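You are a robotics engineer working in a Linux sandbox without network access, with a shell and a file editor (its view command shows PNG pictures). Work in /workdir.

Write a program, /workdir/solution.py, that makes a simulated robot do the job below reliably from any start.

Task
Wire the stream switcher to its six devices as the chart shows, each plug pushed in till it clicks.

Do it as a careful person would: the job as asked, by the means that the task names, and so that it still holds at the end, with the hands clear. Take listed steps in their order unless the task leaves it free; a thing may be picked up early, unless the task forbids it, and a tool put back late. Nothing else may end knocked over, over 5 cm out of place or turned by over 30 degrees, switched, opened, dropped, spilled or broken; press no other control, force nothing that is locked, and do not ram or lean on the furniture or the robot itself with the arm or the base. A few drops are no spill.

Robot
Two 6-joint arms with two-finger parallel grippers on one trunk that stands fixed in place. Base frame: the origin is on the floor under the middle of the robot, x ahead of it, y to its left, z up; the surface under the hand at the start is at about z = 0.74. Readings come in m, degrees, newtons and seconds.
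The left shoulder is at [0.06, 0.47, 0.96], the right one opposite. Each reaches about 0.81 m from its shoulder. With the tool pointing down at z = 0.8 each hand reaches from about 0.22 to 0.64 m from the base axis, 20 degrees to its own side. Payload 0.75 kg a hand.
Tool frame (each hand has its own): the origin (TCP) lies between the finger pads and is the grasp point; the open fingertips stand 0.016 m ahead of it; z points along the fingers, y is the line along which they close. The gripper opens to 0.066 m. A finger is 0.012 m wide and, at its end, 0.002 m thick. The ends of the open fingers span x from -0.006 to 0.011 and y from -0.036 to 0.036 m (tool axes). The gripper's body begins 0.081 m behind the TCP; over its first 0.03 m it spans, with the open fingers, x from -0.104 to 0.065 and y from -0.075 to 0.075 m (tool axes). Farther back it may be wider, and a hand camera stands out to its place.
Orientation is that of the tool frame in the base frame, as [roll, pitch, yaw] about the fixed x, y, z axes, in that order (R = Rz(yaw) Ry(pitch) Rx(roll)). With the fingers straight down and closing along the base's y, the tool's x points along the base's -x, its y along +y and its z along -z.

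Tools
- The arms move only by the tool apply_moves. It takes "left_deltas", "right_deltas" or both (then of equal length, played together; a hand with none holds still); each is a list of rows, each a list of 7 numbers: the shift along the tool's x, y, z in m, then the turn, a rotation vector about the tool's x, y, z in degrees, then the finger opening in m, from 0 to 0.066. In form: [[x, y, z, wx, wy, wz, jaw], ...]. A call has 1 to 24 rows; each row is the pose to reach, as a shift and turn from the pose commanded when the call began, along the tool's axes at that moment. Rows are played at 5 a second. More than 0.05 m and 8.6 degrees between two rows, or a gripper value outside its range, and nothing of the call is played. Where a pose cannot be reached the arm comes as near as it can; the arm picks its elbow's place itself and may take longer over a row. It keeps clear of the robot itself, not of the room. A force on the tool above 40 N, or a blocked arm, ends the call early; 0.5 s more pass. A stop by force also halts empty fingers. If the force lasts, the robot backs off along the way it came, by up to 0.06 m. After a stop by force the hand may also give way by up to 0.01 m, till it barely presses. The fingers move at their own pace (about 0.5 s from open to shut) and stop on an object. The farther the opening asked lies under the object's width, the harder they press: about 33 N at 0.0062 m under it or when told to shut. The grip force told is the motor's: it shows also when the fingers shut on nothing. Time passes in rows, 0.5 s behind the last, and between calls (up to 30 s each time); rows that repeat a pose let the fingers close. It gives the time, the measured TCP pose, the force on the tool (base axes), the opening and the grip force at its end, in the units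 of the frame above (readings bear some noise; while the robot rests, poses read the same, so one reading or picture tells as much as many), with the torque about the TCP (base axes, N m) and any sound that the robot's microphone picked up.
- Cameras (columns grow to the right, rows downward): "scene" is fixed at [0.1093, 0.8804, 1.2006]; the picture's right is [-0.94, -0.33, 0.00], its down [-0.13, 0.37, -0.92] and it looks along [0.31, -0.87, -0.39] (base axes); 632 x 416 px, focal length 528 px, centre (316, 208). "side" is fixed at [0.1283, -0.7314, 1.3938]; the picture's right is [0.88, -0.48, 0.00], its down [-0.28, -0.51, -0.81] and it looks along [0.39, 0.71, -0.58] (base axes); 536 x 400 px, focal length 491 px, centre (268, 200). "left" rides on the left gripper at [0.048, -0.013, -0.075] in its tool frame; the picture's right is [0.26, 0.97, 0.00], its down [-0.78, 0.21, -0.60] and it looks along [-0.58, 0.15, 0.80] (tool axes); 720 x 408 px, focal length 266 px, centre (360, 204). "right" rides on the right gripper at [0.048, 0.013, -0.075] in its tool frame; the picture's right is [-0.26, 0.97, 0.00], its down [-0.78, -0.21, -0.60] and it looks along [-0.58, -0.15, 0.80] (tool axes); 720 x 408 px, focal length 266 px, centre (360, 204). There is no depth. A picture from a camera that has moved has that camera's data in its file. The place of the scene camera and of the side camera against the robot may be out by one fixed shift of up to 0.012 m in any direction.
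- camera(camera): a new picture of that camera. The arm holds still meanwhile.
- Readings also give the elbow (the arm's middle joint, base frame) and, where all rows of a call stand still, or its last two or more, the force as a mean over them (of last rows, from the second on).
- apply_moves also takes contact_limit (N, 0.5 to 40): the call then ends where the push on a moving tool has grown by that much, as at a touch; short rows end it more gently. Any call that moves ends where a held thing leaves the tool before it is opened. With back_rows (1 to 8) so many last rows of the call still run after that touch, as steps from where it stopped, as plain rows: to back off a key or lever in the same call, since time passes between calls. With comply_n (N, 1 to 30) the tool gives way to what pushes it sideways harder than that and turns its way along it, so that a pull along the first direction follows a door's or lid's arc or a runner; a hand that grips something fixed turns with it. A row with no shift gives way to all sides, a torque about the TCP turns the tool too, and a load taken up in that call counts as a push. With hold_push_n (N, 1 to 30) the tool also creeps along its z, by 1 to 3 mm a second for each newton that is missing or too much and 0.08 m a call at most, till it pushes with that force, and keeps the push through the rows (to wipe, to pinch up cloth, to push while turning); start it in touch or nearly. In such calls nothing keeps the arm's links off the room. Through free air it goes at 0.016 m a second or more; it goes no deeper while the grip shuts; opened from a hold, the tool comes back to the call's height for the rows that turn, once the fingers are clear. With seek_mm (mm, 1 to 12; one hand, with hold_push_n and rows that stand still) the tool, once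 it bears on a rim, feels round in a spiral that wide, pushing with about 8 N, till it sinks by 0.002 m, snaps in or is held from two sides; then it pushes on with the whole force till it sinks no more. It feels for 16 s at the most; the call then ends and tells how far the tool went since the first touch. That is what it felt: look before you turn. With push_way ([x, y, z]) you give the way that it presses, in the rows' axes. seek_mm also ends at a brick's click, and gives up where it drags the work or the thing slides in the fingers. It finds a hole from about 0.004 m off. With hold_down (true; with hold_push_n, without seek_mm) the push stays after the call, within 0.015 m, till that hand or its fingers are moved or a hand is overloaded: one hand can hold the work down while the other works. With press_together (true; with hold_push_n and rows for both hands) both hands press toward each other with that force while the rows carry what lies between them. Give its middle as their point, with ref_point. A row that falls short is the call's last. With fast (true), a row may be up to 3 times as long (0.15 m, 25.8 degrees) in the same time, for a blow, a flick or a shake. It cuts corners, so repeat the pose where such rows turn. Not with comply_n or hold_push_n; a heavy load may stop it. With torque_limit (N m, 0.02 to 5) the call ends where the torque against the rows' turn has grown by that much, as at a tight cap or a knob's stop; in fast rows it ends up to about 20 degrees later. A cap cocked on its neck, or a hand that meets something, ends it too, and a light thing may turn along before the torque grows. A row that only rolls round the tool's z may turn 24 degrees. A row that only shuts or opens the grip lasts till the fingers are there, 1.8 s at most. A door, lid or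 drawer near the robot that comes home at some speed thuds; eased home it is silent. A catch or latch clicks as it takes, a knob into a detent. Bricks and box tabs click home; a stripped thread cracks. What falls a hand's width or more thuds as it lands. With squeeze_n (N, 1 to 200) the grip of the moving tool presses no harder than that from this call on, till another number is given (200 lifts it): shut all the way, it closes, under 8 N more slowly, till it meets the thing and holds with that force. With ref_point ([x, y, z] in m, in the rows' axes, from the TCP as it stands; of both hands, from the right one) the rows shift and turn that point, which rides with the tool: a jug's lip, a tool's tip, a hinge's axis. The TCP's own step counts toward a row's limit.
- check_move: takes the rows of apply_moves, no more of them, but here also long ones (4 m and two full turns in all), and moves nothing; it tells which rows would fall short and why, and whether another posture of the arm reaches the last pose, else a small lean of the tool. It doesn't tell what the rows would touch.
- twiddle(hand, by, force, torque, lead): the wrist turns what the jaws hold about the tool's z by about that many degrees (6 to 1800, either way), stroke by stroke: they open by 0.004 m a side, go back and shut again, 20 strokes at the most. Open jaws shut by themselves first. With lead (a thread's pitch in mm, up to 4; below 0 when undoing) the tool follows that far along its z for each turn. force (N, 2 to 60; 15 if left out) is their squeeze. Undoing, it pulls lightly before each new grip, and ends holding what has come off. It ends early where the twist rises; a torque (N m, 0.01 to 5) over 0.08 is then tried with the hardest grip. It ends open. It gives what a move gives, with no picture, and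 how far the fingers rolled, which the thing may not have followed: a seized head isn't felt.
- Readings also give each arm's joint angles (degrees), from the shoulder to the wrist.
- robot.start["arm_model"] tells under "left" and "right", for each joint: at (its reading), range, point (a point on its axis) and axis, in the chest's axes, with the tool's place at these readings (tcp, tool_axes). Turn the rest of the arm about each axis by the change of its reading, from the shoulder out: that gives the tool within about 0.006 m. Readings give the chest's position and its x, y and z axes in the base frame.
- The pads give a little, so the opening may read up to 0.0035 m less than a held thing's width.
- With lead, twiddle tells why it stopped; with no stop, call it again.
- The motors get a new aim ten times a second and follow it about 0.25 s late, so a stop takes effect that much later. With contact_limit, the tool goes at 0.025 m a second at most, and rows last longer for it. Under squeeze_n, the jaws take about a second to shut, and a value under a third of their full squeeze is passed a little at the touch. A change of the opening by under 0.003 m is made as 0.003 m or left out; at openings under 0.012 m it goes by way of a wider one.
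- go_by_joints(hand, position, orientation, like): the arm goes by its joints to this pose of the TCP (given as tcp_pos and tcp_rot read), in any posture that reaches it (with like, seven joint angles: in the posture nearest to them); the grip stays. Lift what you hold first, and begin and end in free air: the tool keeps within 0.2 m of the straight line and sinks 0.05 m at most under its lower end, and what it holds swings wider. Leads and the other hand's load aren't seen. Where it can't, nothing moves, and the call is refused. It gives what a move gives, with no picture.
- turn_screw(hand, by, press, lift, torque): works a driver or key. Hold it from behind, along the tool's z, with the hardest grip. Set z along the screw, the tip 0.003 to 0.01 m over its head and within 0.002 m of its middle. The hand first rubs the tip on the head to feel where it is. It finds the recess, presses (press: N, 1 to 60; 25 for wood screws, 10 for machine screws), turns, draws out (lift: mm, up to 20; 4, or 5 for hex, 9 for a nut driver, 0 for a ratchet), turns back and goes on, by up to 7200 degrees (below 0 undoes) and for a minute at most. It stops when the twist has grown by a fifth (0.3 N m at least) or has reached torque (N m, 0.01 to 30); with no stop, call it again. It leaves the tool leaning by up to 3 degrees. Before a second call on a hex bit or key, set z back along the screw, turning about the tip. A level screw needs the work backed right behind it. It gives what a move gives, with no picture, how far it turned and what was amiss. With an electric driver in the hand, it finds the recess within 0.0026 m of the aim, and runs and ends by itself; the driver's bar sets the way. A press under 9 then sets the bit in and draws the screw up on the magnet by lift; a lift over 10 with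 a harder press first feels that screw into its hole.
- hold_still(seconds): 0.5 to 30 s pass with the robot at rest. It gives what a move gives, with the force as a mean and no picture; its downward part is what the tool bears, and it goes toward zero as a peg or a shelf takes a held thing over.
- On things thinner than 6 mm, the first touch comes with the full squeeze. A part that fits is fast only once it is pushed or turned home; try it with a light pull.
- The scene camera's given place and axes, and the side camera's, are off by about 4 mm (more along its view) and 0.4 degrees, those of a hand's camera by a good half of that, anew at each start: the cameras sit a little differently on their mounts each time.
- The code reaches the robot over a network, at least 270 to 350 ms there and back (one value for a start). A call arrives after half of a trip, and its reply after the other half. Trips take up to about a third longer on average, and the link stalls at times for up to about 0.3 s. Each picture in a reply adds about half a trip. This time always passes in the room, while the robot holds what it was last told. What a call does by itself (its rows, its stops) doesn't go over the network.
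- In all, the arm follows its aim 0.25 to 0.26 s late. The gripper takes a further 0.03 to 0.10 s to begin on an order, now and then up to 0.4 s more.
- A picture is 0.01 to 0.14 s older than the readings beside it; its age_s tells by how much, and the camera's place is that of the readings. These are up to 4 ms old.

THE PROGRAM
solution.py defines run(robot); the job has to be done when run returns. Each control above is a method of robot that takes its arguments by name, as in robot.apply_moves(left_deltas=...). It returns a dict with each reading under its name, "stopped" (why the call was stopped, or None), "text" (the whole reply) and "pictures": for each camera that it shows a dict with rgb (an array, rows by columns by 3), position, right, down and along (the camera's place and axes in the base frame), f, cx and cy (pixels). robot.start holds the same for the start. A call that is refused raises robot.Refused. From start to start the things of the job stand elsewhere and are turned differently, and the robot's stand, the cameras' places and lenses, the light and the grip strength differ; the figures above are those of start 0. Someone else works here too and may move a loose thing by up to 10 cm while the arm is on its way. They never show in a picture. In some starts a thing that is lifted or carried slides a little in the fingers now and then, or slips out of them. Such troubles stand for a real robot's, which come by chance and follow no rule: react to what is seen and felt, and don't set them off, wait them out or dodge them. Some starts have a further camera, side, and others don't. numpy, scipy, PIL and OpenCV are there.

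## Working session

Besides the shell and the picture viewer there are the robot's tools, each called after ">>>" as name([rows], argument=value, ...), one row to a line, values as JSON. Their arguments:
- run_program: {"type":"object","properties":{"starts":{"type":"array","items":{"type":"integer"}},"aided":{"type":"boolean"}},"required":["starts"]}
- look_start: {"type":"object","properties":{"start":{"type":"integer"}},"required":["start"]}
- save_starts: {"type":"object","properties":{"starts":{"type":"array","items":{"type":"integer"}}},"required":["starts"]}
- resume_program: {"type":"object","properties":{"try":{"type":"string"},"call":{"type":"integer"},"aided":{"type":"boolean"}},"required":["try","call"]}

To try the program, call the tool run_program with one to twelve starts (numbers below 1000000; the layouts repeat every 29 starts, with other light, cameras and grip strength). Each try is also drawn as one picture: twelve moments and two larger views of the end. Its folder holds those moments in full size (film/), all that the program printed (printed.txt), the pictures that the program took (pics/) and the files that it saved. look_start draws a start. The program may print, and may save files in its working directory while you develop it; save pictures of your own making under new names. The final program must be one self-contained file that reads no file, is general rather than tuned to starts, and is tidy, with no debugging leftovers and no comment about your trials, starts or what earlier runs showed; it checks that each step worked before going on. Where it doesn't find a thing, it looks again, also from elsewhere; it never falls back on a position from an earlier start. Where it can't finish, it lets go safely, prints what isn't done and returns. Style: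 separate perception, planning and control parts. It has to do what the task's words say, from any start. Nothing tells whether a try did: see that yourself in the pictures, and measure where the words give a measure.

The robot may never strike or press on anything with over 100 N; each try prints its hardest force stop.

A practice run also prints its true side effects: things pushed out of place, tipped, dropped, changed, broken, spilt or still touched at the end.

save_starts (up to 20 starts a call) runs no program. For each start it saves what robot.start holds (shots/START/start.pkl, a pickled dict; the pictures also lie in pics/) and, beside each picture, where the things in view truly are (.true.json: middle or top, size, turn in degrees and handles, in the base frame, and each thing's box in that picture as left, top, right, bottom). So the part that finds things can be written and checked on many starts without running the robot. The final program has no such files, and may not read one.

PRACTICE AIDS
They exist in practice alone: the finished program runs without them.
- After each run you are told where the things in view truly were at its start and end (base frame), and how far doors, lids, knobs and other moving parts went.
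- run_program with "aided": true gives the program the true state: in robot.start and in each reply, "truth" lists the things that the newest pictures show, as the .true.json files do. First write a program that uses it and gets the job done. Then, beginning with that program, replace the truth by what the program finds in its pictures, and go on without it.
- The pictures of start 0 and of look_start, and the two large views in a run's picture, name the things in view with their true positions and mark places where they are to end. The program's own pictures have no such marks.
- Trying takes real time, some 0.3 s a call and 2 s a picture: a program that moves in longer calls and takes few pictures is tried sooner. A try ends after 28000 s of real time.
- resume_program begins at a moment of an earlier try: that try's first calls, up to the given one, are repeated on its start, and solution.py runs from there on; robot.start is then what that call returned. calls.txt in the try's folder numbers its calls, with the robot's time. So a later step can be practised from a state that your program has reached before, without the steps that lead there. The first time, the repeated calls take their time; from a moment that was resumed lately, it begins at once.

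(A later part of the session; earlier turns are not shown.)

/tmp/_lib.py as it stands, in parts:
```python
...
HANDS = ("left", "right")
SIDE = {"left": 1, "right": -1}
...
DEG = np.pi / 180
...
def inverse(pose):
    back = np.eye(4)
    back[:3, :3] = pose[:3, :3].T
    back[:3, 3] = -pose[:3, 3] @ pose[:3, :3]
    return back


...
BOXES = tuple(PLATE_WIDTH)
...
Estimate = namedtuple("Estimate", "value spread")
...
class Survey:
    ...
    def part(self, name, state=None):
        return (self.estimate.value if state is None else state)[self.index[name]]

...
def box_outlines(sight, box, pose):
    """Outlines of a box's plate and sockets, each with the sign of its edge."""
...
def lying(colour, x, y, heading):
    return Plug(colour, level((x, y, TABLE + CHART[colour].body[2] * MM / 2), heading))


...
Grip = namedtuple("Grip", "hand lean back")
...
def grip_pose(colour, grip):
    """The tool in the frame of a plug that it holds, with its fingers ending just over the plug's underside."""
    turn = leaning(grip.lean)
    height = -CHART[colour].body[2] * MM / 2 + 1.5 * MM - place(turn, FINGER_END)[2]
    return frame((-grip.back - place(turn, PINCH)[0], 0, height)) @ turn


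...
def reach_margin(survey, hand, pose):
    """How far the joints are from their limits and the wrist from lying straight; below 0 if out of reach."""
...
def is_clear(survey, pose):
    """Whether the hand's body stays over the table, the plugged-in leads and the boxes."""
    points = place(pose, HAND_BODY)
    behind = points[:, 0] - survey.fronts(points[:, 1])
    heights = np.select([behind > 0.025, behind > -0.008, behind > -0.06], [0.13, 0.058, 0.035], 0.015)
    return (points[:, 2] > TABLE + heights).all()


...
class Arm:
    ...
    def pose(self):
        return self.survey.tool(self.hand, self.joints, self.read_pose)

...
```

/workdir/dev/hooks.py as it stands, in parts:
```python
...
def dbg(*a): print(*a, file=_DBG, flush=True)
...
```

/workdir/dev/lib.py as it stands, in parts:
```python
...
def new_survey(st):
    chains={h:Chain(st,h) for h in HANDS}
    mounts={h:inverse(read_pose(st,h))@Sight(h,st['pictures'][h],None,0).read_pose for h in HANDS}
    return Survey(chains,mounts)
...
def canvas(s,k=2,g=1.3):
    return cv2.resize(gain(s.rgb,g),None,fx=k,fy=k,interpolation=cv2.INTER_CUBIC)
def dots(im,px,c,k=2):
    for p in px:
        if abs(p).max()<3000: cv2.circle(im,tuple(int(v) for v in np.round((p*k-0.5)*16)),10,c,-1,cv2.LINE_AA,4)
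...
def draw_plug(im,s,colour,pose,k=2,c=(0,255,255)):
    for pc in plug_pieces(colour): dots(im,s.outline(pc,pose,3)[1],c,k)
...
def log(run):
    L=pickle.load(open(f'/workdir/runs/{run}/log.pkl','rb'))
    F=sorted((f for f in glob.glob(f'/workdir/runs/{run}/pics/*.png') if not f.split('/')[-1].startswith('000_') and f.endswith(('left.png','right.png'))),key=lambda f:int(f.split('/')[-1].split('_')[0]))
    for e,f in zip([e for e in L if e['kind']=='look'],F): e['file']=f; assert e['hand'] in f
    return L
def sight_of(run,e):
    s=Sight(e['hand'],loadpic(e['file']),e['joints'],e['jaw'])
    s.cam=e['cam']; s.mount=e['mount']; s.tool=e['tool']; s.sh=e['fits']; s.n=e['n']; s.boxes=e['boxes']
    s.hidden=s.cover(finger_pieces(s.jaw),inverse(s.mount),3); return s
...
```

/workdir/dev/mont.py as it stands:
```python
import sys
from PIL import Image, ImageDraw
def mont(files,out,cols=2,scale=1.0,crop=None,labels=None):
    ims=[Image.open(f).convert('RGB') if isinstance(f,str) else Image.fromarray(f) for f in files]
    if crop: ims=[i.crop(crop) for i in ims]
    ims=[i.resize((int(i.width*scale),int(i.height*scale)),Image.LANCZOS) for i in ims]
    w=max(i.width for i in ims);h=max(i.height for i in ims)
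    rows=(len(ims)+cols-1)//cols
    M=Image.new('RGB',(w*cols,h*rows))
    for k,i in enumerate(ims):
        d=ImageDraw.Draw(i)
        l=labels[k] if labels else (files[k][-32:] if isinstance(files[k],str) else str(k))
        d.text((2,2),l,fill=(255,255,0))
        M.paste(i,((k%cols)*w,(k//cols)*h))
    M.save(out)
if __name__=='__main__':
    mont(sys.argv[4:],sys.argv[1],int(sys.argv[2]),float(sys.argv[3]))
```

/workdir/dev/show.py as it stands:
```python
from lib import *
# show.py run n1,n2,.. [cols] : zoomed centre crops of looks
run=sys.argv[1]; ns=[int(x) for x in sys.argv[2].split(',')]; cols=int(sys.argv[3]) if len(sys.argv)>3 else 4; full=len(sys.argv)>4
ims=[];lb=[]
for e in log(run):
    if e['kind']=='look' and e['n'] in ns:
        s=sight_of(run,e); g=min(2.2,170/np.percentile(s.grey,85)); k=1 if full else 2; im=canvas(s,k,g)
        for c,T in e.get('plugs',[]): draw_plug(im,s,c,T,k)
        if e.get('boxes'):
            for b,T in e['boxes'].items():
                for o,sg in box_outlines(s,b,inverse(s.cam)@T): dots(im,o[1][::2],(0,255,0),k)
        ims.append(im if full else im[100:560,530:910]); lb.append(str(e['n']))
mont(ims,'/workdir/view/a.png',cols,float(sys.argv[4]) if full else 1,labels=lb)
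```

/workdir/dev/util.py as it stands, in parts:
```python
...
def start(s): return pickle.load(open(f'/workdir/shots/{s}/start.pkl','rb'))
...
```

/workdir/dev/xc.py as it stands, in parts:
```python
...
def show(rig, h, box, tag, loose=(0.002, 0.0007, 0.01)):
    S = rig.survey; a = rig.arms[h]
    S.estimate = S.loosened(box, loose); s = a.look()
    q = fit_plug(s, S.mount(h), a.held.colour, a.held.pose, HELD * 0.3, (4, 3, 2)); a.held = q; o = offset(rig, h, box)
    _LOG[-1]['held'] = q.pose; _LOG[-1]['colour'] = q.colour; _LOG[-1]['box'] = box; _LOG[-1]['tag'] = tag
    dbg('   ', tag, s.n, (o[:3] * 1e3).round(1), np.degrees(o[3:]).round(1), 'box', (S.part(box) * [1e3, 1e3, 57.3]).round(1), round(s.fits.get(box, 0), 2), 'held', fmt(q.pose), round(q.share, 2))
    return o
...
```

>>> run_program(starts=[0,17])

```text
start 0: the program ran to its end; ended at 1100 s after 862 calls; force stops 1, the hardest at 40 N; side effects: none; picture: runs/014_start0/film.png
truly, at the start (base frame, m): yellow lead middle [0.346, 0.283, 0.744]; yellow plug middle [0.47, 0.308, 0.746], turned -94.0 degrees; yellow plug middle [0.465, 0.238, 0.746], turned -94.0 degrees; red lead middle [0.343, -0.02, 0.743]; red plug middle [0.464, 0.012, 0.746], turned -92.0 degrees; red plug middle [0.462, -0.058, 0.746], turned -92.0 degrees; purple lead middle [0.334, 0.357, 0.744]; purple plug middle [0.452, 0.421, 0.747], turned -76.0 degrees; purple plug middle [0.469, 0.353, 0.747], turned -77.0 degrees; white lead middle [0.319, 0.136, 0.743]; white plug middle [0.437, 0.177, 0.746], turned -87.0 degrees; white plug middle [0.441, 0.107, 0.746], turned -87.0 degrees; blue lead middle [0.36, -0.312, 0.743]; blue plug middle [0.485, -0.29, 0.746], turned -96.0 degrees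; blue plug middle [0.477, -0.36, 0.746], turned -96.0 degrees; green lead middle [0.388, -0.141, 0.743]
truly, at the end (base frame, m): yellow lead middle [0.446, 0.291, 0.751]; yellow plug middle [0.549, 0.437, 0.763], turned -89.0 degrees; yellow plug middle [0.534, 0.146, 0.764], turned -91.0 degrees; red lead middle [0.428, 0.216, 0.751]; red plug middle [0.542, 0.33, 0.764], turned -89.0 degrees; red plug middle [0.532, 0.103, 0.764], turned -91.0 degrees; purple lead middle [0.427, 0.164, 0.751]; purple plug middle [0.558, 0.24, 0.764], turned -90.0 degrees; purple plug middle [0.542, 0.061, 0.764], turned -90.0 degrees; white lead middle [0.424, -0.079, 0.751]; white plug middle [0.532, 0.018, 0.764], turned -87.0 degrees; white plug middle [0.547, -0.165, 0.764], turned -91.0 degrees; blue lead middle [0.435, -0.152, 0.75]; blue plug middle [0.535, -0.023, 0.764], turned -89.0 degrees; blue plug middle [0.549, -0.274, 0.764], turned -91.0 degrees; green lead middle [0.448, -0.254, 0.747]
Not done: the green lead is not plugged into the switcher.

start 17: the program ran to its end; ended at 1602 s after 1071 calls; force stops 5, the hardest at 40 N; side effects: none; picture: runs/014_start17/film.png
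truly, at the start (base frame, m): yellow lead middle [0.378, 0.236, 0.743]; yellow plug middle [0.489, 0.296, 0.746], turned -78.0 degrees; yellow plug middle [0.504, 0.227, 0.746], turned -78.0 degrees; red lead middle [0.304, -0.03, 0.743]; red plug middle [0.416, 0.025, 0.746], turned -80.0 degrees; red plug middle [0.428, -0.044, 0.746], turned -80.0 degrees; purple lead middle [0.306, 0.425, 0.743]; purple plug middle [0.44, 0.438, 0.747], turned -99.0 degrees; purple plug middle [0.428, 0.369, 0.747], turned -99.0 degrees; white lead middle [0.36, 0.123, 0.743]; white plug middle [0.474, 0.173, 0.746], turned -83.0 degrees; white plug middle [0.483, 0.104, 0.746], turned -83.0 degrees; blue lead middle [0.306, -0.283, 0.743]; blue plug middle [0.426, -0.243, 0.746], turned -87.0 degrees; blue plug middle [0.43, -0.313, 0.746], turned -87.0 degrees; green lead middle [0.303, -0.107, 0.745]
truly, at the end (base frame, m): yellow lead middle [0.386, 0.328, 0.749]; yellow plug middle [0.541, 0.421, 0.764], turned -77.0 degrees; yellow plug middle [0.364, 0.161, 0.747], turned -160.0 degrees; red lead middle [0.402, 0.253, 0.755]; red plug middle [0.541, 0.336, 0.764], turned -91.0 degrees; red plug middle [0.471, 0.105, 0.746], turned -132.0 degrees; purple lead middle [0.407, 0.182, 0.755]; purple plug middle [0.552, 0.256, 0.764], turned -96.0 degrees; purple plug middle [0.493, 0.044, 0.748], turned -107.0 degrees; white lead middle [0.404, 0.083, 0.743]; white plug middle [0.561, 0.165, 0.746], turned -65.0 degrees; white plug middle [0.412, -0.086, 0.746], turned -160.0 degrees; blue lead middle [0.443, -0.145, 0.756]; blue plug middle [0.527, 0.006, 0.77], turned -91.0 degrees; blue plug middle [0.55, -0.274, 0.764], turned -91.0 degrees; green lead middle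 [0.453, -0.185, 0.755]
Not done: the red lead is not plugged into the switcher.
Not done: the purple lead is not plugged into the switcher.
Not done: the white lead is not plugged into the switcher.
Not done: the white lead is not plugged into the monitor.
```

View /workdir/runs/014_start0/film.png

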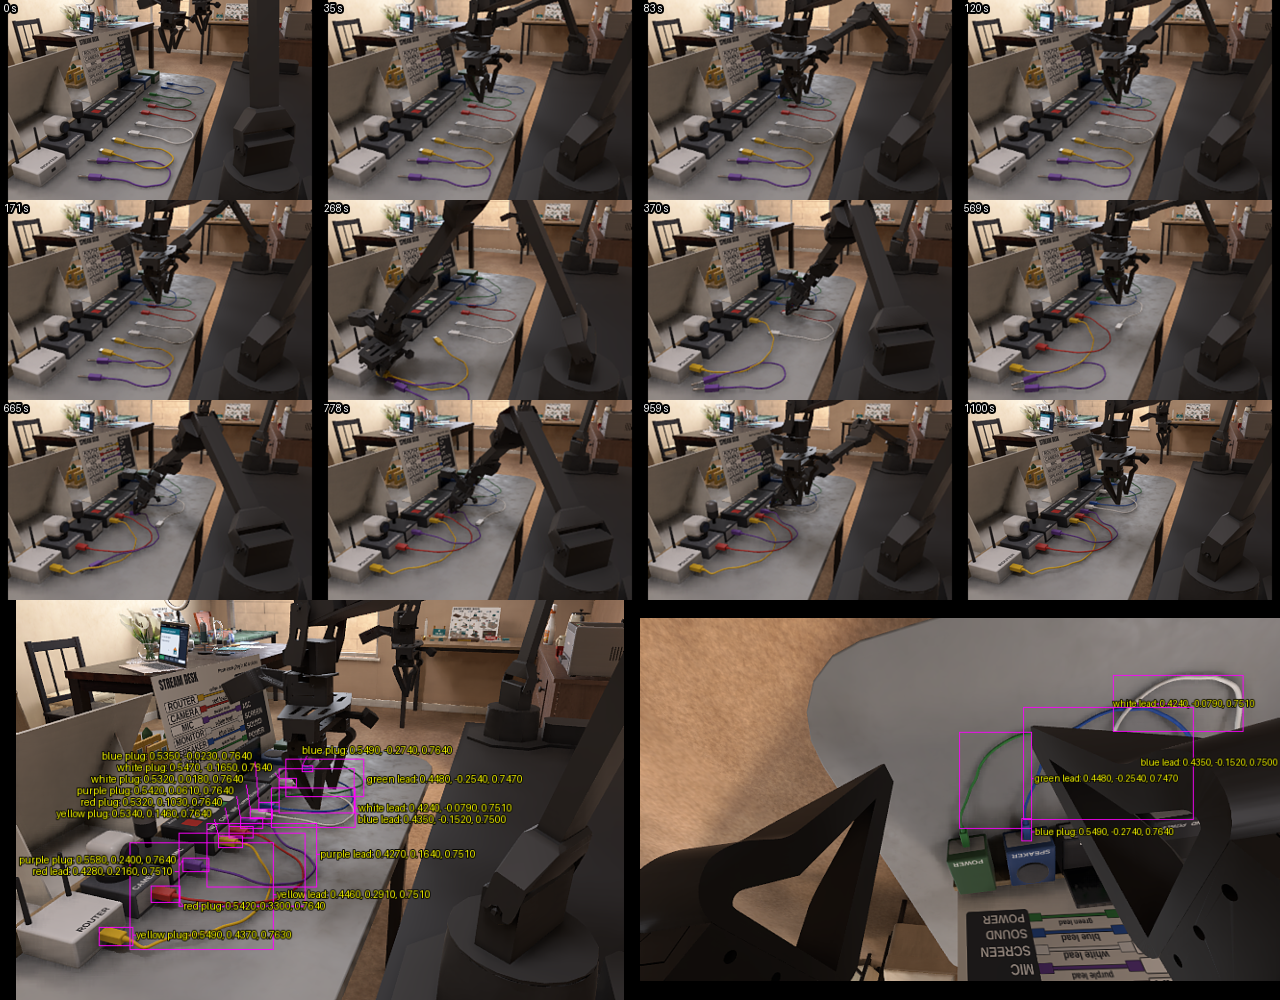

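```bash
cd /workdir; cat > dev/sum.sh <<'E'
#!/bin/bash
# summary of a run
python3 - "$@" <<'P'
import sys,re
for run in sys.argv[1:]:
    print('#####',run); line=''
    for l in open(f'/workdir/runs/{run}/dbg.txt'):
        l=l.rstrip()
        if l.startswith('=='): print(line) if line else 0; line=l[3:].replace("('","").replace("', '",":").replace("')","").replace(' None','')+' |'
        elif l.startswith('   lined'): line+=' '+l.split()[1]
        elif 'snap' in l or 'click' in l: m=re.search(r'F\[(.*?)\]',l); line+=' SNAP'+(f"{sum(float(x)**2 for x in m.group(1).split(','))**.5:.0f}" if m else '')
        elif 'pop' in l or 'thud' in l: line+=' POP' if 'pop' in l else ' THUD'
        elif 'STOP' in l: line+=' STOP'
        elif l.startswith('!!'): line+=' '+re.sub(r"setback \(.*?\) ",'',l)[:70]
        elif l.startswith(('real','Traceback')): line+=' '+l
    print(line)
P
E
chmod +x dev/sum.sh; dev/sum.sh 014_start0 014_start17
```

```text
##### 014_start0
#41 switcher:yellow y(497,251,-2) z746 s1.00 left lean31 back18 gap7 pull0 | !! #45 the plug is not where it was seen
#50 switcher:blue b(496,-301,-8) z746 s1.00 right lean31 back18 gap7 pull0 | h0 SNAP15
#87 speaker:blue b(467,-326,-64) z745 s1.00 right lean31 back18 gap7 pull0 | h0 SNAP17
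#124 power:green g(520,-194,-5) z746 s1.00 right lean22 back18 gap7 pull0 | h0 SNAP18
#166 switcher:green g(572,-110,19) z747 s0.68 right lean31 back18 gap7 pull0 | STOP !! #178 something keeps the fingers from the plug
#182 switcher:green g(576,-108,23) z747 s0.85 right lean43 back18 gap7 pull0 | !! #191 something keeps the fingers from the plug
#196 router:yellow y(493,298,-6) z747 s1.00 left lean22 back18 gap7 pull0 | h0 SNAP29
#242 switcher:yellow y(488,222,-40) z747 s1.00 left lean28 back18 gap7 pull0 | h0 h0 SNAP22
#284 monitor:white w(462,100,2) z746 s0.93 left lean31 back18 gap7 pull0 w(463,38,0) |
#301 monitor:white w(467,32,-7) z747 s0.80 right lean31 back18 gap4 pull0 | h0 SNAP20
#342 switcher:white w(434,86,-115) z744 s0.79 |
#342 switcher:white w(434,86,-115) z744 s0.79 |
#342 camera:red r(483,3,-3) z746 s1.00 left lean31 back18 gap7 pull0 | h0 h0 SNAP19
#395 switcher:red r(472,112,-44) z744 s0.97 left lean31 back18 gap7 pull0 | h0 h0 SNAP31
#449 switcher:green g(568,-109,38) z747 s1.00 |
#452 switcher:purple p(525,449,43) z746 s1.00 left lean31 back18 gap2 pull0 | h0 h0 h0.9 h-0.9 h0 h1.7 h-1.7 h0.5 h-0.5 h2.5 !! #533 the plug does not go in
#542 mic:purple p(494,375,58) z745 s0.65 left lean31 back18 gap7 pull0 | h0 SNAP21
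#594 switcher:purple p(468,41,-26) z746 s1.00 left lean31 back18 gap7 pull0 | h0 h0 h0.9 h-0.9 h0 h1.7 h-1.7 h0.5 h-0.5 h2.5 SNAP24
#727 switcher:white w(392,85,79) z743 s0.84 right lean46 back24 gap7 pull0 | h0 h0 h0.9 SNAP13
#797 switcher:green g(568,-109,40) z747 s1.00 | real 1480 cpu 71
##### 014_start17
#39 router:yellow y(507,303,14) z747 s1.00 left lean22 back18 gap7 pull0 | h0 SNAP21
#76 switcher:yellow y(521,222,-34) z746 s1.00 left lean25 back18 gap7 pull0 | h0 SNAP22
#118 power:green g(411,-198,-24) z746 s1.00 right lean31 back18 gap7 pull0 | h0 h0 h0.9 h-0.9 SNAP15
#186 switcher:green g(444,-119,63) z746 s1.00 right lean31 back18 gap7 pull0 | h0 SNAP22
#227 switcher:blue b(463,-236,2) z746 s1.00 right lean31 back18 gap7 pull0 | h0 SNAP17
#259 speaker:blue b(467,-292,-58) z746 s1.00 right lean31 back18 gap7 pull0 | h0 SNAP20
#295 monitor:white w(500,104,7) z746 s0.95 left lean31 back18 gap7 pull0 w(419,58,0) |
#312 monitor:white w(426,48,-17) z746 s0.95 left lean31 back18 gap7 pull0 w(459,-14,0) |
#329 switcher:white w(492,174,7) z745 s0.91 left lean31 back18 gap7 pull0 | POP !! #338 stopped in row 9 (left hand): the force on the tool passed its
#347 switcher:purple p(458,326,-19) z748 s0.94 left lean19 back18 gap2 pull51 | h0 h0 h0.9 h-0.9 STOP h0 h1.7 h-1.7 h0.5 h-0.5 h2.5 !! #520 the plug does not go in
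#530 mic:purple p(443,404,54) z747 s1.00 left lean31 back18 gap7 pull0 | h0 SNAP18
#573 switcher:purple p(456,49,-46) z747 s1.00 left lean31 back18 gap7 pull0 | h0 h0 h0.9 h-0.9 h0 STOP h1.7 !! #680 the socket is not where it was seen STOP
#690 monitor:white w(461,-19,-19) z747 s0.97 right lean31 back12 gap7 pull25 | !! #706 the socket is not where it was seen STOP
#716 switcher:purple p(436,37,9) z750 s0.98 left lean31 back18 gap2 pull0 | !! #732 the socket is not where it was seen
#742 camera:red r(413,19,2) z744 s1.00 left lean25 back18 gap7 pull0 | h0 SNAP23
#780 switcher:red r(437,-4,-62) z746 s1.00 left lean31 back18 gap7 pull0 | !! #792 something keeps the fingers from the plug
#796 switcher:red r(419,18,-69) z746 s1.00 left lean25 back18 gap7 pull0 | !! #811 the socket is not where it was seen
#821 switcher:red r(479,52,-37) z746 s1.00 left lean31 back18 gap7 pull0 | !! #842 the socket is not where it was seen
#851 switcher:red r(499,57,-39) z745 s1.00 left lean31 back28 gap2 pull0 | STOP STOP STOP STOP h0 STOP STOP STOP STOP STOP STOP STOP h0 STOP STOP STOP STOP STOP STOP STOP h0.9 STOP STOP STOP h-0.9 STOP STOP POP STOP STOP STOP STOP h0 STOP STOP STOP STOP STOP h1.7 STOP STOP STOP STOP STOP STOP STOP h-1.7 STOP STOP STOP STOP STOP STOP STOP h0.5 STOP STOP STOP STOP STOP STOP STOP h-0.5 STOP STOP STOP STOP STOP h2.5 !! #972 the plug does not go in
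#981 monitor:white w(544,22,-96) z746 s0.72 |
#981 monitor:white w(544,22,-96) z746 s0.72 |
#981 switcher:white w(552,96,84) z746 s0.68 |
#981 switcher:purple p(536,107,-4) z749 s0.97 left lean31 back18 gap4 pull24 | !! #997 the socket is not where it was seen real 2785 cpu 98
```

```bash
cd /workdir; sed -n '/^== #452/,/h0.9/p' runs/014_start0/dbg.txt | cut -c1-190; sed -n '/^== #594/,/^== #727/p' runs/014_start0/dbg.txt | grep -E "lined|push|held" | cut -c1-150 | tail -42
```

```text
== #452 ('switcher', 'purple') p(525,449,43) z746 s1.00 left lean31 back18 gap2 pull0 None
  #453 t578 la [493.8 419.9 814.1] F[-7.0, 3.1, 2.9] w27.8  
  look 454 {'cam': 0.95}  
    fit8 [524.1 450.4 745.5][ 1.6  5.  42.5] s1.00 seen0.72 b-0.15 from [525.2 449.3 745. ][ 1.5  4.5 42.5]
  #455 t580 la [502.7 428.5 777.1] F[-7.6, 2.5, 3.8] w17.8  
  look 456 {'cam': 0.91}  
    fit8 [523.8 451.1 746. ][ 1.9  4.  43.9] s0.88 seen0.75 b-0.08 from [524.1 450.4 745.5][ 1.6  5.  42.5]
  #457 t582 la [503.3 429.8 773.6] F[-8.0, 1.1, 4.3] w17.8  
  #458 t583 la [503.1 431.3 773.8] F[6.2, -2.0, -6.0] w17.8  
  #459 t584 la [509.2 434.3 762. ] F[-11.4, -1.1, 9.3] w17.4  
  #460 t585 la [510.2 434.5 761.9] F[-11.1, -0.8, 10.7] w17.4  
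  #461 t586 la [509.9 434.9 761.6] F[-2.6, -1.6, 11.6] w17.8  
  #462 t587 la [509.9 435.  761.6] F[-4.9, -1.3, 13.0] w17.9  
  #463 t589 la [510.6 434.5 761.6] F[-0.9, -1.8, 12.3] w13.0  
  look 464 {'cam': 0.88}  
    fit10 [-12.8  -0.6  24.1][ 175.5  -30.6 -170.4] s0.50 seen0.54 b-0.04 from [-10.2   3.3  22.7][-179.3  -31.2  179.2]
  #465 t592 la [511.7 434.4 810.4] F[-0.2, -0.1, -6.2] w13.0  
  #466 t597 la [475.2  49.1 809. ] F[-8.3, 10.6, 1.4] w13.0  
  look 467 {'swi': 0.99, 'rou': 0.88, 'cam': 1.0, 'mic': 1.0, 'mon': 1.0}  held [-12.6  -0.7  23.4][ 175.   -29.4 -169.7] s0.54 b0.04
  #468 t599 la [478.4  60.  795.6] F[2.3, -1.8, 3.5] w13.0  
  look 469 {'swi': 1.0} [553.7  29.2  -1.5] held [-12.6  -0.7  23.3][ 175.   -29.5 -169.7] s0.46 b0.08
  #470 t602 la [497.7  47.8 777.7] F[-10.0, 12.3, 2.7] w13.0  
  look 471 {'swi': 1.0} [553.8  29.4  -1.4] held [-12.7  -0.7  23.5][ 175.2  -29.6 -170. ] s0.49 b-0.02
   lined h0 [-4.3 -0.8  0.5][-0.1  0.2  0.4]
  #472 t604 la [498.7  48.1 776.2] F[-12.0, 9.3, 2.6] w13.0  
  look 473 {'swi': 1.0} [553.6  29.2  -1.4] held [-12.7  -0.7  23.4][ 175.1  -29.5 -169.8] s0.51 b0.00
    push 0 ff[0. 0. 0.] fc[2. 3. 0.] [-2.9 -0.8 -0.9][ 0.   0.3 -0.3]  u0.0
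  #474 t606 la [498.7  48.1 776.2] F[-3.6, 1.0, 2.4] w13.0  
    push 1 ff[0. 0. 0.] fc[-7. 11.  0.] [-2.9 -0.9 -1.1][ 0.   0.3 -0.3]  u0.0
  #475 t607 la [498.7  47.8 776.1] F[-10.3, 8.6, 2.0] w13.0  
    push 2 ff[2. 0. 0.] fc[0. 4. 1.] [-2.9 -1.3 -1.2][ 0.   0.3 -0.4]  u0.0
  #476 t608 la [498.7  47.1 775.7] F[-9.9, 5.8, 1.9] w13.0  
    push 3 ff[4. 0. 0.] fc[-0.  6.  1.] [-2.8 -2.  -1.6][-0.3  0.3 -0.4]  u0.0
  #477 t609 la [498.6  47.1 775.7] F[2.4, -3.9, -0.3] w13.0  
  #478 t611 la [489.4  47.8 773. ] F[10.4, -11.5, -6.4] w13.0  
  #479 t613 la [497.5  50.3 777. ] F[-9.7, 11.0, 2.3] w13.0  
  look 480 {'swi': 1.0} [553.9  29.2  -1.4] held [-12.6  -0.7  23.4][ 175.1  -29.6 -169.8] s0.51 b0.01
  #481 t615 la [498.6  48.9 776.9] F[-10.2, 11.5, 3.2] w12.8  
   lined h0 [-3.3 -0.  -0.2][-0.   0.  -0.2]
  #482 t617 la [498.8  47.1 775.2] F[-14.8, 14.3, 2.3] w12.8  
    push 0 ff[0. 0. 0.] fc[ 5. -3.  1.] [-3.2 -1.6 -2.3][0.2 0.5 0. ]  u0.2
  #483 t618 la [498.7  47.2 775.1] F[-1.6, 1.2, -0.3] w12.8  
  #484 t620 la [490.6  47.2 771.3] F[10.2, -11.7, -5.5] w12.8  
  #485 t622 la [498.6  48.2 777.9] F[-11.1, 11.2, 3.3] w12.8  
  look 486 {'swi': 1.0} [553.7  29.3  -1.4] held [-12.7  -0.7  23.5][ 175.   -29.6 -169.8] s0.46 b-0.01
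   lined h0.9 [-3.  -0.8  0.7][ 0.1  0.  -0.2]
    push 2 ff[2. 0. 0.] fc[-1.  5. -0.] [ 0.4 -0.  -2.9][0.2 0.2 0.1]  u0.1
    push 3 ff[4. 0. 0.] fc[ 5.  1. -0.] [ 0.5 -0.2 -3.1][0.3 0.3 0.1]  u0.2
    push 4 ff[ 6. -0.  0.] fc[3. 4. 1.] [ 0.6 -0.5 -3.2][0.1 0.4 0.1]  u0.3
    push 5 ff[ 8. -2. -0.] fc[-1. 10.  0.] [ 0.7 -1.3 -3.4][-0.4  0.3  0.3]  u0.4
  look 676 {'swi': 1.0} [552.8  29.4  -1.5] held [-7.6  0.4 19.2][-178.   -39.5  177.1] s1.00 b-0.22 slid
    push 6 ff[10. -3. -0.] fc[6. 3. 0.] [-1.4 -0.9 -6.4][-0.1  7.6  1.7]  u0.0
  look 680 {'swi': 1.0} [553.5  29.2  -1.5] held [-7.4  0.4 19.1][-178.   -39.8  177.1] s0.97 b-0.19
   lined h0.5 [-3.  -0.7  0.3][ 0.  -0.1 -0.1]
    push 0 ff[0. 0. 0.] fc[ 8. -5. -5.] [-2.2 -1.3  0. ][0.2 0.2 0.1]  u0.8
    push 1 ff[0. 0. 0.] fc[-1.  5. -2.] [-2.2 -1.2  0. ][0.1 0.2 0.2]  u0.8
    push 2 ff[2. 0. 0.] fc[ 3.  1. -1.] [-2.1 -1.4  0. ][0.1 0.2 0.2]  u0.9
  look 687 {'swi': 1.0} [553.4  28.8  -1.5] held [-7.5  0.4 19. ][-177.9  -39.7  177.2] s1.00 b-0.20
    push 3 ff[4. 0. 0.] fc[ 0.  6. -0.] [-1.7 -0.8  0.4][ 0.  -0.   0.4]  u0.0
    push 4 ff[ 6. -2.  0.] fc[ 3.  5. -1.] [-1.7 -1.   0.2][ 0.  -0.   0.3]  u0.0
    push 5 ff[ 8. -2.  0.] fc[ 6.  3. -0.] [-1.7 -1.   0. ][-0.2  0.1  0.5]  u0.1
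  look 691 {'swi': 1.0} [553.5  28.5  -1.5] held [-7.5  0.5 19. ][-177.9  -39.3  177. ] s1.00 b-0.19
    push 6 ff[10. -3.  0.] fc[13. -3. -2.] [-1.6 -0.8  0.3][-0.  -0.3  0.3]  u0.0
  look 695 {'swi': 1.0} [553.6  28.9  -1.5] held [-7.5  0.4 19. ][-177.9  -39.3  177.1] s1.00 b-0.17
   lined h-0.5 [-3.9 -0.  -0.5][ 0.  -0.2 -0.1]
  look 697 {'swi': 1.0} [553.4  29.3  -1.6] held [-7.5  0.5 19. ][-177.7  -39.4  176.9] s1.00 b-0.20
    push 0 ff[0. 0. 0.] fc[ 4. -2. -1.] [-2.6 -2.4 -2.2][0.6 0.5 0.4]  u0.0
  look 701 {'swi': 1.0} [553.6  29.2  -1.5] held [-7.5  0.4 19. ][-177.9  -39.3  177.2] s1.00 b-0.18
   lined h2.5 [-2.7  0.4  2.3][-0.2  0.1 -0.2]
  look 703 {'swi': 1.0} [553.8  28.9  -1.5] held [-7.5  0.4 18.9][-178.   -39.3  177.3] s1.00 b-0.16
    push 0 ff[0. 0. 0.] fc[ 1. -1.  1.] [1.5 1.2 1.2][ 0.2 -0.1  0.3]  u0.0
  look 705 {'swi': 1.0} [553.6  29.   -1.5] held [-7.5  0.4 19. ][-178.3  -39.2  177.3] s1.00 b-0.17
    push 1 ff[0. 0. 0.] fc[-2.  1.  1.] [4.  1.2 1.1][ 0.  -0.2  0.4]  u0.0
    push 2 ff[0. 0. 0.] fc[ 1. -2. -1.] [6.5 1.3 1.1][0.1 0.1 0.5] in u2.6
    push 3 ff[0. 0. 0.] fc[ 4. -3. -3.] [6.9 1.1 0.9][0.3 0.3 0.6] in u3.0
    push 4 ff[2. 0. 0.] fc[ 4. -2. -2.] [8.  0.9 1. ][0.3 0.3 0.8] in u4.1
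    push 5 ff[2. 0. 0.] fc[ 6. -3. -1.] [8.3 0.8 1. ][0.4 0.3 0.8] in u4.4
  look 711 {'swi': 0.9} [553.4  29.1  -1.6] held [-7.5  0.4 18.9][-178.4  -39.4  177.4] s1.00 b-0.17
    push 6 ff[4. 0. 0.] fc[-1.  5.  2.] [11.2  1.1  1.4][-0.1  0.4  1. ] in u0.0
    push 7 ff[ 4. -2. -0.] fc[ 3. -2. -0.] [14.   1.2  1.4][-0.1  0.2  0.9] in u2.8
    push 8 ff[ 4. -1. -0.] fc[ 4. -1. -0.] [15.1  1.   1. ][-0.   0.2  0.7] in u3.9
    push 9 ff[ 4. -0. -0.] fc[ 6. -2. -2.] [15.6  0.9  1.1][-0.   0.2  0.6] in u4.4
    push 10 ff[6. 0. 0.] fc[ 9. -0. -0.] [15.9  0.7  1. ][-0.1  0.2  0.6] in u4.6
    push 11 ff[8. 0. 0.] fc[12. -4.  0.] [16.3  0.5  1. ][-0.1  0.2  0.6] in u5.0
    push 12 ff[10.  2.  0.] fc[11.  2.  0.] [16.7  0.3  1.1][0.1 0.2 0.6] in u5.4
  look 719 {'swi': 1.0} [553.5  28.5  -1.6] held [-7.5  0.3 18.9][-178.9  -39.4  177.9] s1.00 b-0.14
    push 13 ff[12.  1.  0.] fc[6. 6. 2.] [18.5  0.6  0.8][-0.4  0.3  0.2] in u0.0
    push 14 ff[12. -1. -0.] fc[ 9. -1.  1.] [22.8  1.4  1.2][-0.4 -0.1  0.3] in u4.2
```

```bash
cd /workdir/dev; cat > zoom.py <<'E'
from lib import *
# zoom.py run:n,n run:n,..  zoomed held crops
ims=[];lb=[]
for arg in sys.argv[1:]:
    run,ns=arg.split(':'); ns=[int(x) for x in ns.split(',')]
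    for e in log(run):
        if e['kind']=='look' and e['n'] in ns:
            s=sight_of(run,e); g=min(2.2,170/np.percentile(s.grey,85)); k=2; im=canvas(s,k,g)
            for c,T in e.get('plugs',[])[-1:]: draw_plug(im,s,c,T,k)
            for b,T in e['boxes'].items():
                for o,sg in box_outlines(s,b,inverse(s.cam)@T): dots(im,o[1][::2],(0,255,0),k)
            ims.append(im[150:560,590:850]); lb.append(run[9:]+' '+str(e['n']))
mont(ims,'/workdir/view/a.png',6,1,labels=lb)
E
python3 zoom.py 014_start0:456,464,471,486,604,606,610,612,676,691,703,705; sed -n '/^== #594/,/^== #727/p' ../runs/014_start0/dbg.txt | grep -E "fit|look" | head -12 | cut -c1-170
```

```text
  look 596 {'swi': 1.0, 'mic': 0.8}  
    fit8 [468.3  40.4 745.5][  1.4   7.8 -23.8] s0.93 seen1.00 b-0.00 from [467.8  40.9 745. ][ -0.6   4.7 -25.5]
  look 598 {'swi': 1.0, 'mic': 0.95}  
    fit8 [467.4  40.8 746.3][  1.2   7.8 -24.2] s0.86 seen1.00 b0.06 from [468.3  40.4 745.5][  1.4   7.8 -23.8]
  look 602 {'swi': 1.0, 'mic': 0.94, 'spe': 0.79}  
    fit10 [-9.8  0.5 21.6][-179.2  -32.3  178.9] s0.83 seen0.55 b-0.31 from [-9.  -1.5 20.5][-179.7  -31.5  179.9]
  look 605 {'swi': 0.96, 'cam': 1.0, 'mic': 0.77, 'mon': 0.97}  held [-9.7  0.5 21.4][179.9 -32.4 179.6] s0.72 b-0.15
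  look 607 {'swi': 1.0} [554.   29.3  -1.6] held [-9.6  0.5 21.4][-179.8  -32.4  179.6] s0.75 b-0.12
  look 609 {'swi': 1.0} [553.9  29.2  -1.5] held [-9.6  0.5 21.4][-179.7  -32.6  179.5] s0.74 b-0.08
  look 612 {'swi': 1.0} [553.9  29.4  -1.5] held [-9.6  0.4 21.4][180.  -32.5 179.7] s0.76 b-0.08
  look 619 {'swi': 1.0} [554.   29.4  -1.5] held [-9.6  0.4 21.4][-179.6  -32.6  179.6] s0.77 b-0.07
  look 621 {'swi': 1.0} [553.7  29.8  -1.5] held [-9.6  0.4 21.4][-179.9  -32.5  179.7] s0.77 b-0.08
```

View /workdir/view/a.png

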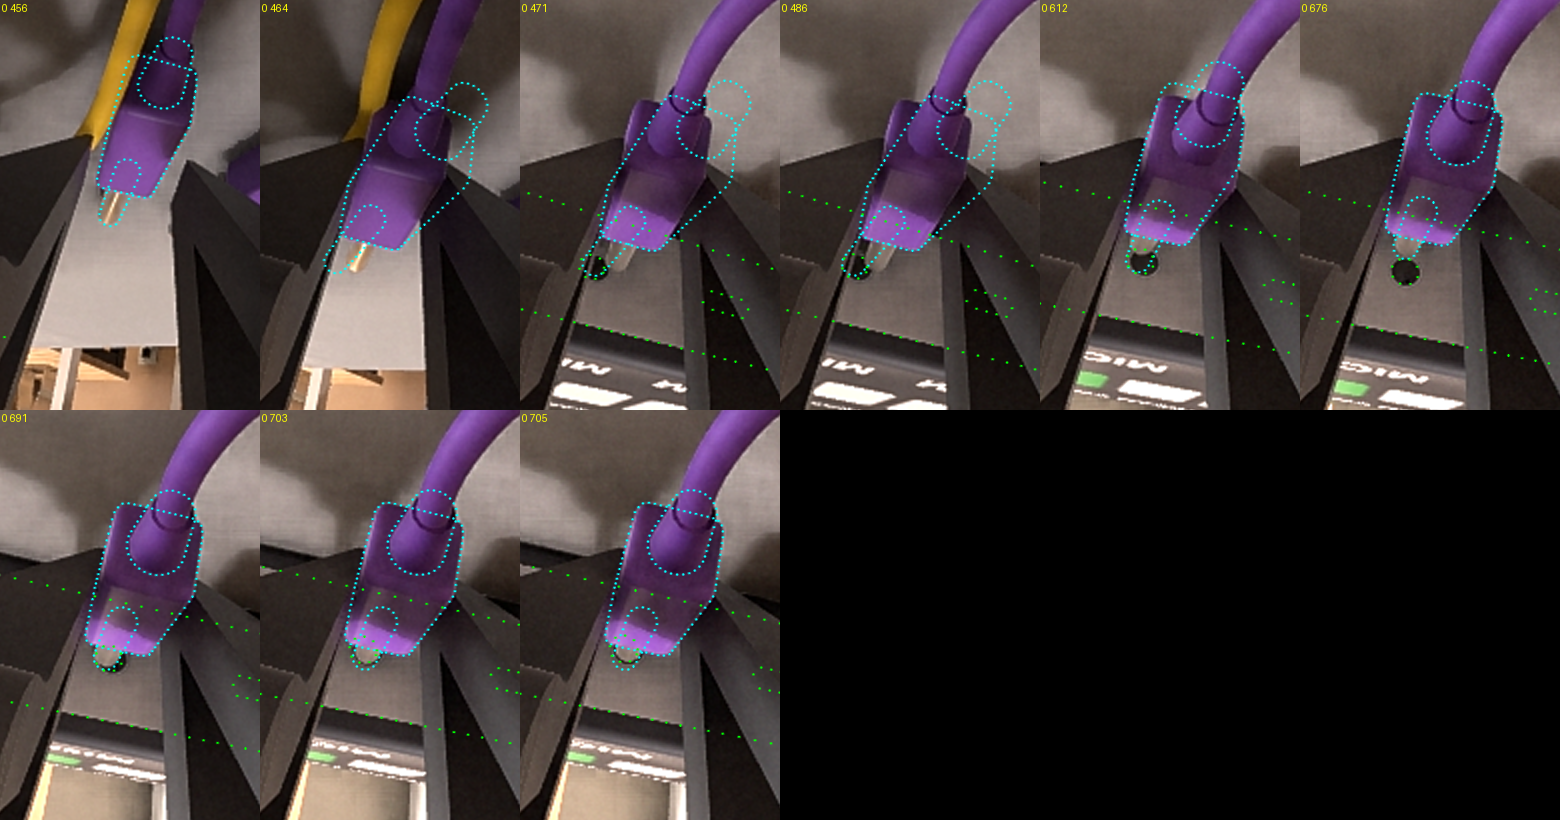

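```bash
cd /workdir; for r in 014_start0 014_start17; do grep -E "^==|push|snap" runs/$r/dbg.txt | awk '/^==/{h=$3 $4} /push/{a=b;b=$0} /snap/{print h, b, "|", $8,$9,$10}' | sed 's/  */ /g' | cut -c1-150; done; sed -n '/^== #329/,/^== #347/p' runs/014_start17/dbg.txt | cut -c1-200
```

```text
('switcher','blue') push 10 ff[12. -1. -0.] fc[14. 2. 1.] [ 9.3 -0.4 0.5][0.3 0.3 0.1] in u0.0 | 0.8, -0.6] w10.9
('speaker','blue') push 12 ff[10. -1. 1.] fc[ 8. -1. 2.] [11.2 -0.4 1.3][ 0.1 0.3 -0.2] in u1.7 | F[-16.4, -3.2, 0.5]
('power','green') push 13 ff[10. -0. 0.] fc[16. -0. -0.] [ 7. -7.8 0.6][ 0.3 0.1 -0. ] in u3.3 | F[-18.1, 0.5, 0.0]
('router','yellow') push 19 ff[12. -1. 1.] fc[14. -2. 2.] [13. -8.7 -0.7][-0.3 -0.9 -1.1] in u2.1 | 1.5, 0.6] w14.7
('switcher','yellow') push 10 ff[12. 0. 1.] fc[14. -1. 1.] [ 8.4 -0.6 0.3][-0.2 0.3 0.5] in u5.4 | 6.2, -0.6] w14.7
('monitor','white') push 9 ff[12. 2. 1.] fc[12. -0. 3.] [4.5 0. 0.3][ 0.1 0.4 -0.1] in u0.6 | F[-18.8, -6.8, -0.2]
('camera','red') push 6 ff[8. 0. 2.] fc[10. -1. 3.] [ 5.3 -0.8 1.2][-0.2 0.2 -0.4] in u2.1 | 3.4, 0.8] w18.9
('switcher','red') push 10 ff[12. -0. 1.] fc[8. 3. 1.] [ 6.1 -0.4 0.5][-0.8 -0.2 -0.1] in u2.6 | 13.6, 3.5] w18.9
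('mic','purple') push 21 ff[16. 2. -1.] fc[12. 2. 6.] [24.8 4. 1.1][-0.8 -0.3 1.6] in u0.0 | 2.1, -0.5] w12.8
('switcher','purple') push 14 ff[12. -1. -0.] fc[ 9. -1. 1.] [22.8 1.4 1.2][-0.4 -0.1 0.3] in u4.2 | 11.1, 0.6] w12.8
('switcher','white') push 8 ff[10. 4. -1.] fc[16. 10. -4.] [4.1 1.1 0.1][0.1 0.2 0.5] in u0.5 | -0.9, 2.6] w18.9
('router','yellow') push 10 ff[10. 0. 0.] fc[13. -0. 2.] [ 9.3 -1. 0.2][ 0.1 -0.3 -0.1] in u5.7 | 0.1, -0.6] w14.8
('switcher','yellow') push 13 ff[10. -2. 1.] fc[10. 1. -1.] [11.1 6.1 0.7][-0.2 0.3 0. ] in u5.8 | 9.3, -2.7] w14.8
('power','green') push 13 ff[8. 1. 2.] fc[ 6. -1. 2.] [ 8.7 -12.7 -0.7][ 0. -0.3 -2. ] in u3.1 | F[-15.2, -1.3, 1.1]
('switcher','green') push 10 ff[10. 1. 0.] fc[9. 1. 0.] [ 4.4 -0.6 0.5][ 0.3 0.3 -0.1] in u0.5 | -10.5, -0.1] w11.8
('switcher','blue') push 6 ff[6. 1. 2.] fc[ 8. -1. -2.] [10.1 0.4 0. ][-0.3 0.9 -0.5] in u3.0 | -9.2, 0.7] w10.8
('speaker','blue') push 10 ff[10. 1. 1.] fc[7. 2. 1.] [11.3 -0.7 0.5][ 0.2 -0. 0.3] in u2.8 | F[-19.3, -3.1, 0.7]
('mic','purple') push 15 ff[14. 2. 1.] fc[12. 2. 4.] [24.2 0. 3.8][-0.7 -0.1 0.5] in u5.4 | 1.7, -0.9] w12.8
('camera','red') push 9 ff[12. 2. 1.] fc[14. -1. 4.] [6.8 0.4 1.8][-0.5 -0.3 -0.1] in u3.0 | -0.4, -0.8] w18.8
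== #329 ('switcher', 'white') w(492,174,7) z745 s0.91 left lean31 back18 gap7 pull0 None
  #330 t422 la [449.3 168.1 814. ] F[0.7, -0.6, 3.2] w34.0  
  look 331 {'swi': 1.0, 'mic': 1.0}  
    fit8 [490.9 173.4 745.7][-1.2  1.   7.6] s0.91 seen0.85 b0.05 from [492.3 173.6 743. ][-4.1  8.3  7.2]
  #332 t424 la [460.9 169.  777.4] F[-5.8, 5.3, 3.4] w34.0  
  look 333 {'swi': 1.0, 'mic': 1.0}  
    fit8 [490.2 173.3 746. ][-0.4  0.8  7.5] s0.85 seen0.88 b0.06 from [490.9 173.4 745.7][-1.2  1.   7.6]
  #334 t426 la [469.9 169.4 761. ] F[-5.6, 4.4, 4.7] w34.0  
  #335 t428 la [470.6 168.6 760.2] F[-6.7, 5.5, 4.3] w19.0  
  look 336 {'swi': 1.0, 'mic': 1.0}  
    fit10 [-10.2   0.4  22.5][-179.7  -31.1  177.9] s0.87 seen0.54 b0.24 from [-9.7  2.  22.5][-179.7  -31.   179.7]
  #337 t430 la [469.6 168.5 805.4] F[2.5, -1.4, -7.3] w19.0  
  #338 t433 la [503.9  96.  779.6] F[9.0, -10.5, -5.4] w19.0 STOP 9 (left hand): the force on the tool passed its limit at 40 N (the readings are from after the stop); the commanded ['heard: pop']
!! #338 setback ('switcher', 'white') stopped in row 9 (left hand): the force on the tool passed its limit at 40 N (the readings are from after the stop); the commanded pose is now the measured one
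  #339 t435 la [442.8 103.  815.4] F[7.0, -6.5, -4.0] w19.0  
  look 340 {'swi': 0.75, 'rou': 0.25, 'cam': 1.0, 'mic': 0.8, 'mon': 0.96}  held [-10.1   0.3  22.4][-179.9  -30.9  178.4] s0.71 b0.32
  #341 t437 la [443.2 102.4 779.7] F[-5.0, 6.8, 3.9] w19.0  
  #342 t438 la [441.   98.9 762.4] F[-4.4, 7.3, 4.3] w19.0  
  #343 t440 la [442.   98.7 762.5] F[1.6, -2.4, 0.8] w31.0  
  #344 t442 la [422.3  97.4 787.8] F[5.2, -6.9, -5.7] w31.0  
  #345 t444 la [420.2  99.3 885.5] F[0.0, -0.2, -5.5] w66.0  
  map r(432,26,7) r(409,-50,-164) p(448,339,-19) p(448,436,-10) w(465,-17,-11) w(459,99,0) | r>ca1.9 r>sw5.0 p>mi3.7 p>sw2.5 w>sw0.7 w>mo0.7
  #346 t446 lg [390.3  -2.  898.2] F[-11.0, 15.4, -1.9] w66.0  
  look 347 {'swi': 0.74}  
  map r(433,26,7)* r(444,-44,9)* p(458,326,-19)* p(448,339,-19) w(462,-18,-19)* w(447,122,7)* | r>ca4.7 r>sw5.7 p>mi3.7 p>sw0.7 w>sw0.7 w>mo1.0
== #347 ('switcher', 'purple') p(458,326,-19) z748 s0.94 left lean19 back18 gap2 pull51 None
```

```bash
cd /workdir/dev; python3 show.py 014_start17 294,311,328,336,346,529,689,741,980 3 0.85
```

```text
(no output)
```

View /workdir/view/a.png

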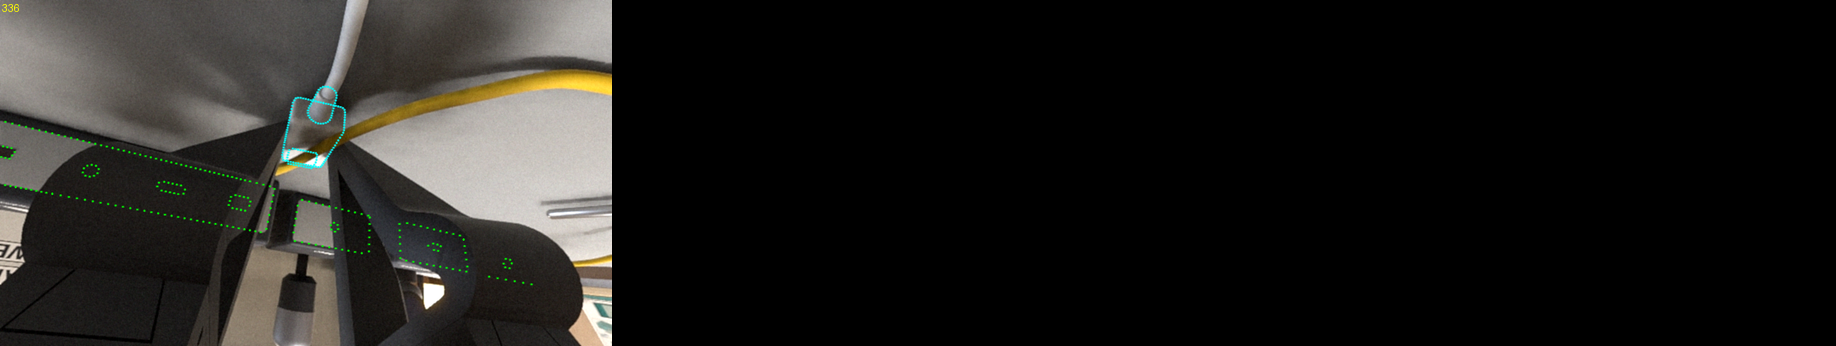

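```bash
cd /workdir/dev; cat >> lib.py <<'E'
def state_at(run,n):
    """survey as it was before the first look after call n"""
    L=[e for e in log(run) if e['kind']=='look']; S=new_survey(start(int(run.split('start')[1])%29))
    e=next(e for e in L if e['n']>=n); S.estimate=Estimate(*[x.copy() for x in e['before']]); S.known=list(e['known']); S.locked=set(HANDS)
    return S,e
E
cat > /tmp/t.py <<'E'
import sys; sys.path.insert(0,'/workdir/dev')
from lib import *
S,e=state_at('014_start0',342)
print({b:(S.part(b)*[1e3,1e3,57.3]).round() for b in BOXES})
for hand in HANDS:
  for hd in range(-180,180,30):
    p=lying('white',0.434,0.086*SIDE[hand],hd*DEG)
    print(hand,hd,[int(np.degrees(reach_margin(S,hand,p.pose@grip_pose('white',Grip(hand,l*DEG,0.018))))) for l in range(-40,47,10)],[int(is_clear(S,p.pose@grip_pose('white',Grip(hand,l*DEG,0.018)))) for l in range(-40,47,10)])
  break
E
python3 /tmp/t.py; cat > show.py <<'E'
from lib import *
# show.py cols scale run:n1,n2,.. : the first look at or after each n, whole picture
cols=int(sys.argv[1]); scale=float(sys.argv[2]); ims=[];lb=[]
for arg in sys.argv[3:]:
    run,ns=arg.split(':'); L=[e for e in log(run) if e['kind']=='look']
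    for n in ns.split(','):
        e=next(e for e in L if e['n']>=int(n))
        s=sight_of(run,e); g=min(2.2,170/np.percentile(s.grey,85)); im=canvas(s,1,g)
        for c,T in e.get('plugs',[]): draw_plug(im,s,c,T,1)
        for b,T in e['boxes'].items():
            for o,sg in box_outlines(s,b,inverse(s.cam)@T): dots(im,o[1][::2],(0,255,0),1)
        ims.append(np.ascontiguousarray(im[::-1,::-1])); lb.append(run[9:]+' '+str(e['n']))
mont(ims,'/workdir/view/a.png',cols,scale,labels=lb)
E
python3 show.py 3 0.85 014_start0:166,342,452 014_start17:295,329,690
```

```text
{'switcher': array([553.,  30.,  -1.]), 'router': array([578., 437.,  -2.]), 'camera': array([569., 320.,  -1.]), 'mic': array([559., 219.,   1.]), 'monitor': array([ 563., -176.,   -2.]), 'speaker': array([ 560., -286.,   -2.]), 'power': array([ 553., -383.,   -3.])}
left -180 [-113, -90, -70, -56, -48, -44, -43, -57, -57] [0, 1, 1, 1, 1, 1, 1, 0, 0]
left -150 [-119, -109, -98, -87, -78, -70, -64, -61, -61] [0, 1, 1, 1, 1, 1, 1, 0, 0]
left -120 [-128, -126, -122, -116, -108, -98, -87, -76, -67] [0, 1, 1, 1, 1, 1, 1, 0, 0]
left -90 [-57, -143, -146, 15, 21, 25, 27, 28, 28] [0, 0, 1, 1, 1, 1, 1, 1, 1]
left -60 [-57, -57, 2, 13, 21, 27, 21, -19, -19] [0, 0, 0, 1, 1, 1, 1, 1, 1]
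left -30 [-57, -57, 2, 13, 21, 27, 22, 9, 8] [0, 0, 0, 1, 1, 1, 1, 1, 1]
left 0 [-57, -6, 7, 15, 21, 25, 27, 28, 27] [0, 0, 0, 1, 1, 1, 1, 1, 1]
left 30 [2, 8, 13, 17, 19, 20, 20, 19, 16] [0, 0, 0, 1, 1, 1, 1, 1, 1]
left 60 [15, 18, 19, 19, 18, 15, 11, 5, -2] [0, 0, 0, 1, 1, 1, 1, 1, 1]
left 90 [-115, -91, -71, -57, -49, -44, -2, -57, -57] [0, 0, 1, 1, 1, 1, 1, 1, 1]
left 120 [-17, -21, -30, -23, -19, -18, -57, -57, -57] [0, 1, 1, 1, 1, 1, 1, 0, 0]
left 150 [7, 11, 20, 12, 9, 6, -57, -57, -57] [0, 1, 1, 1, 1, 1, 1, 0, 0]
```

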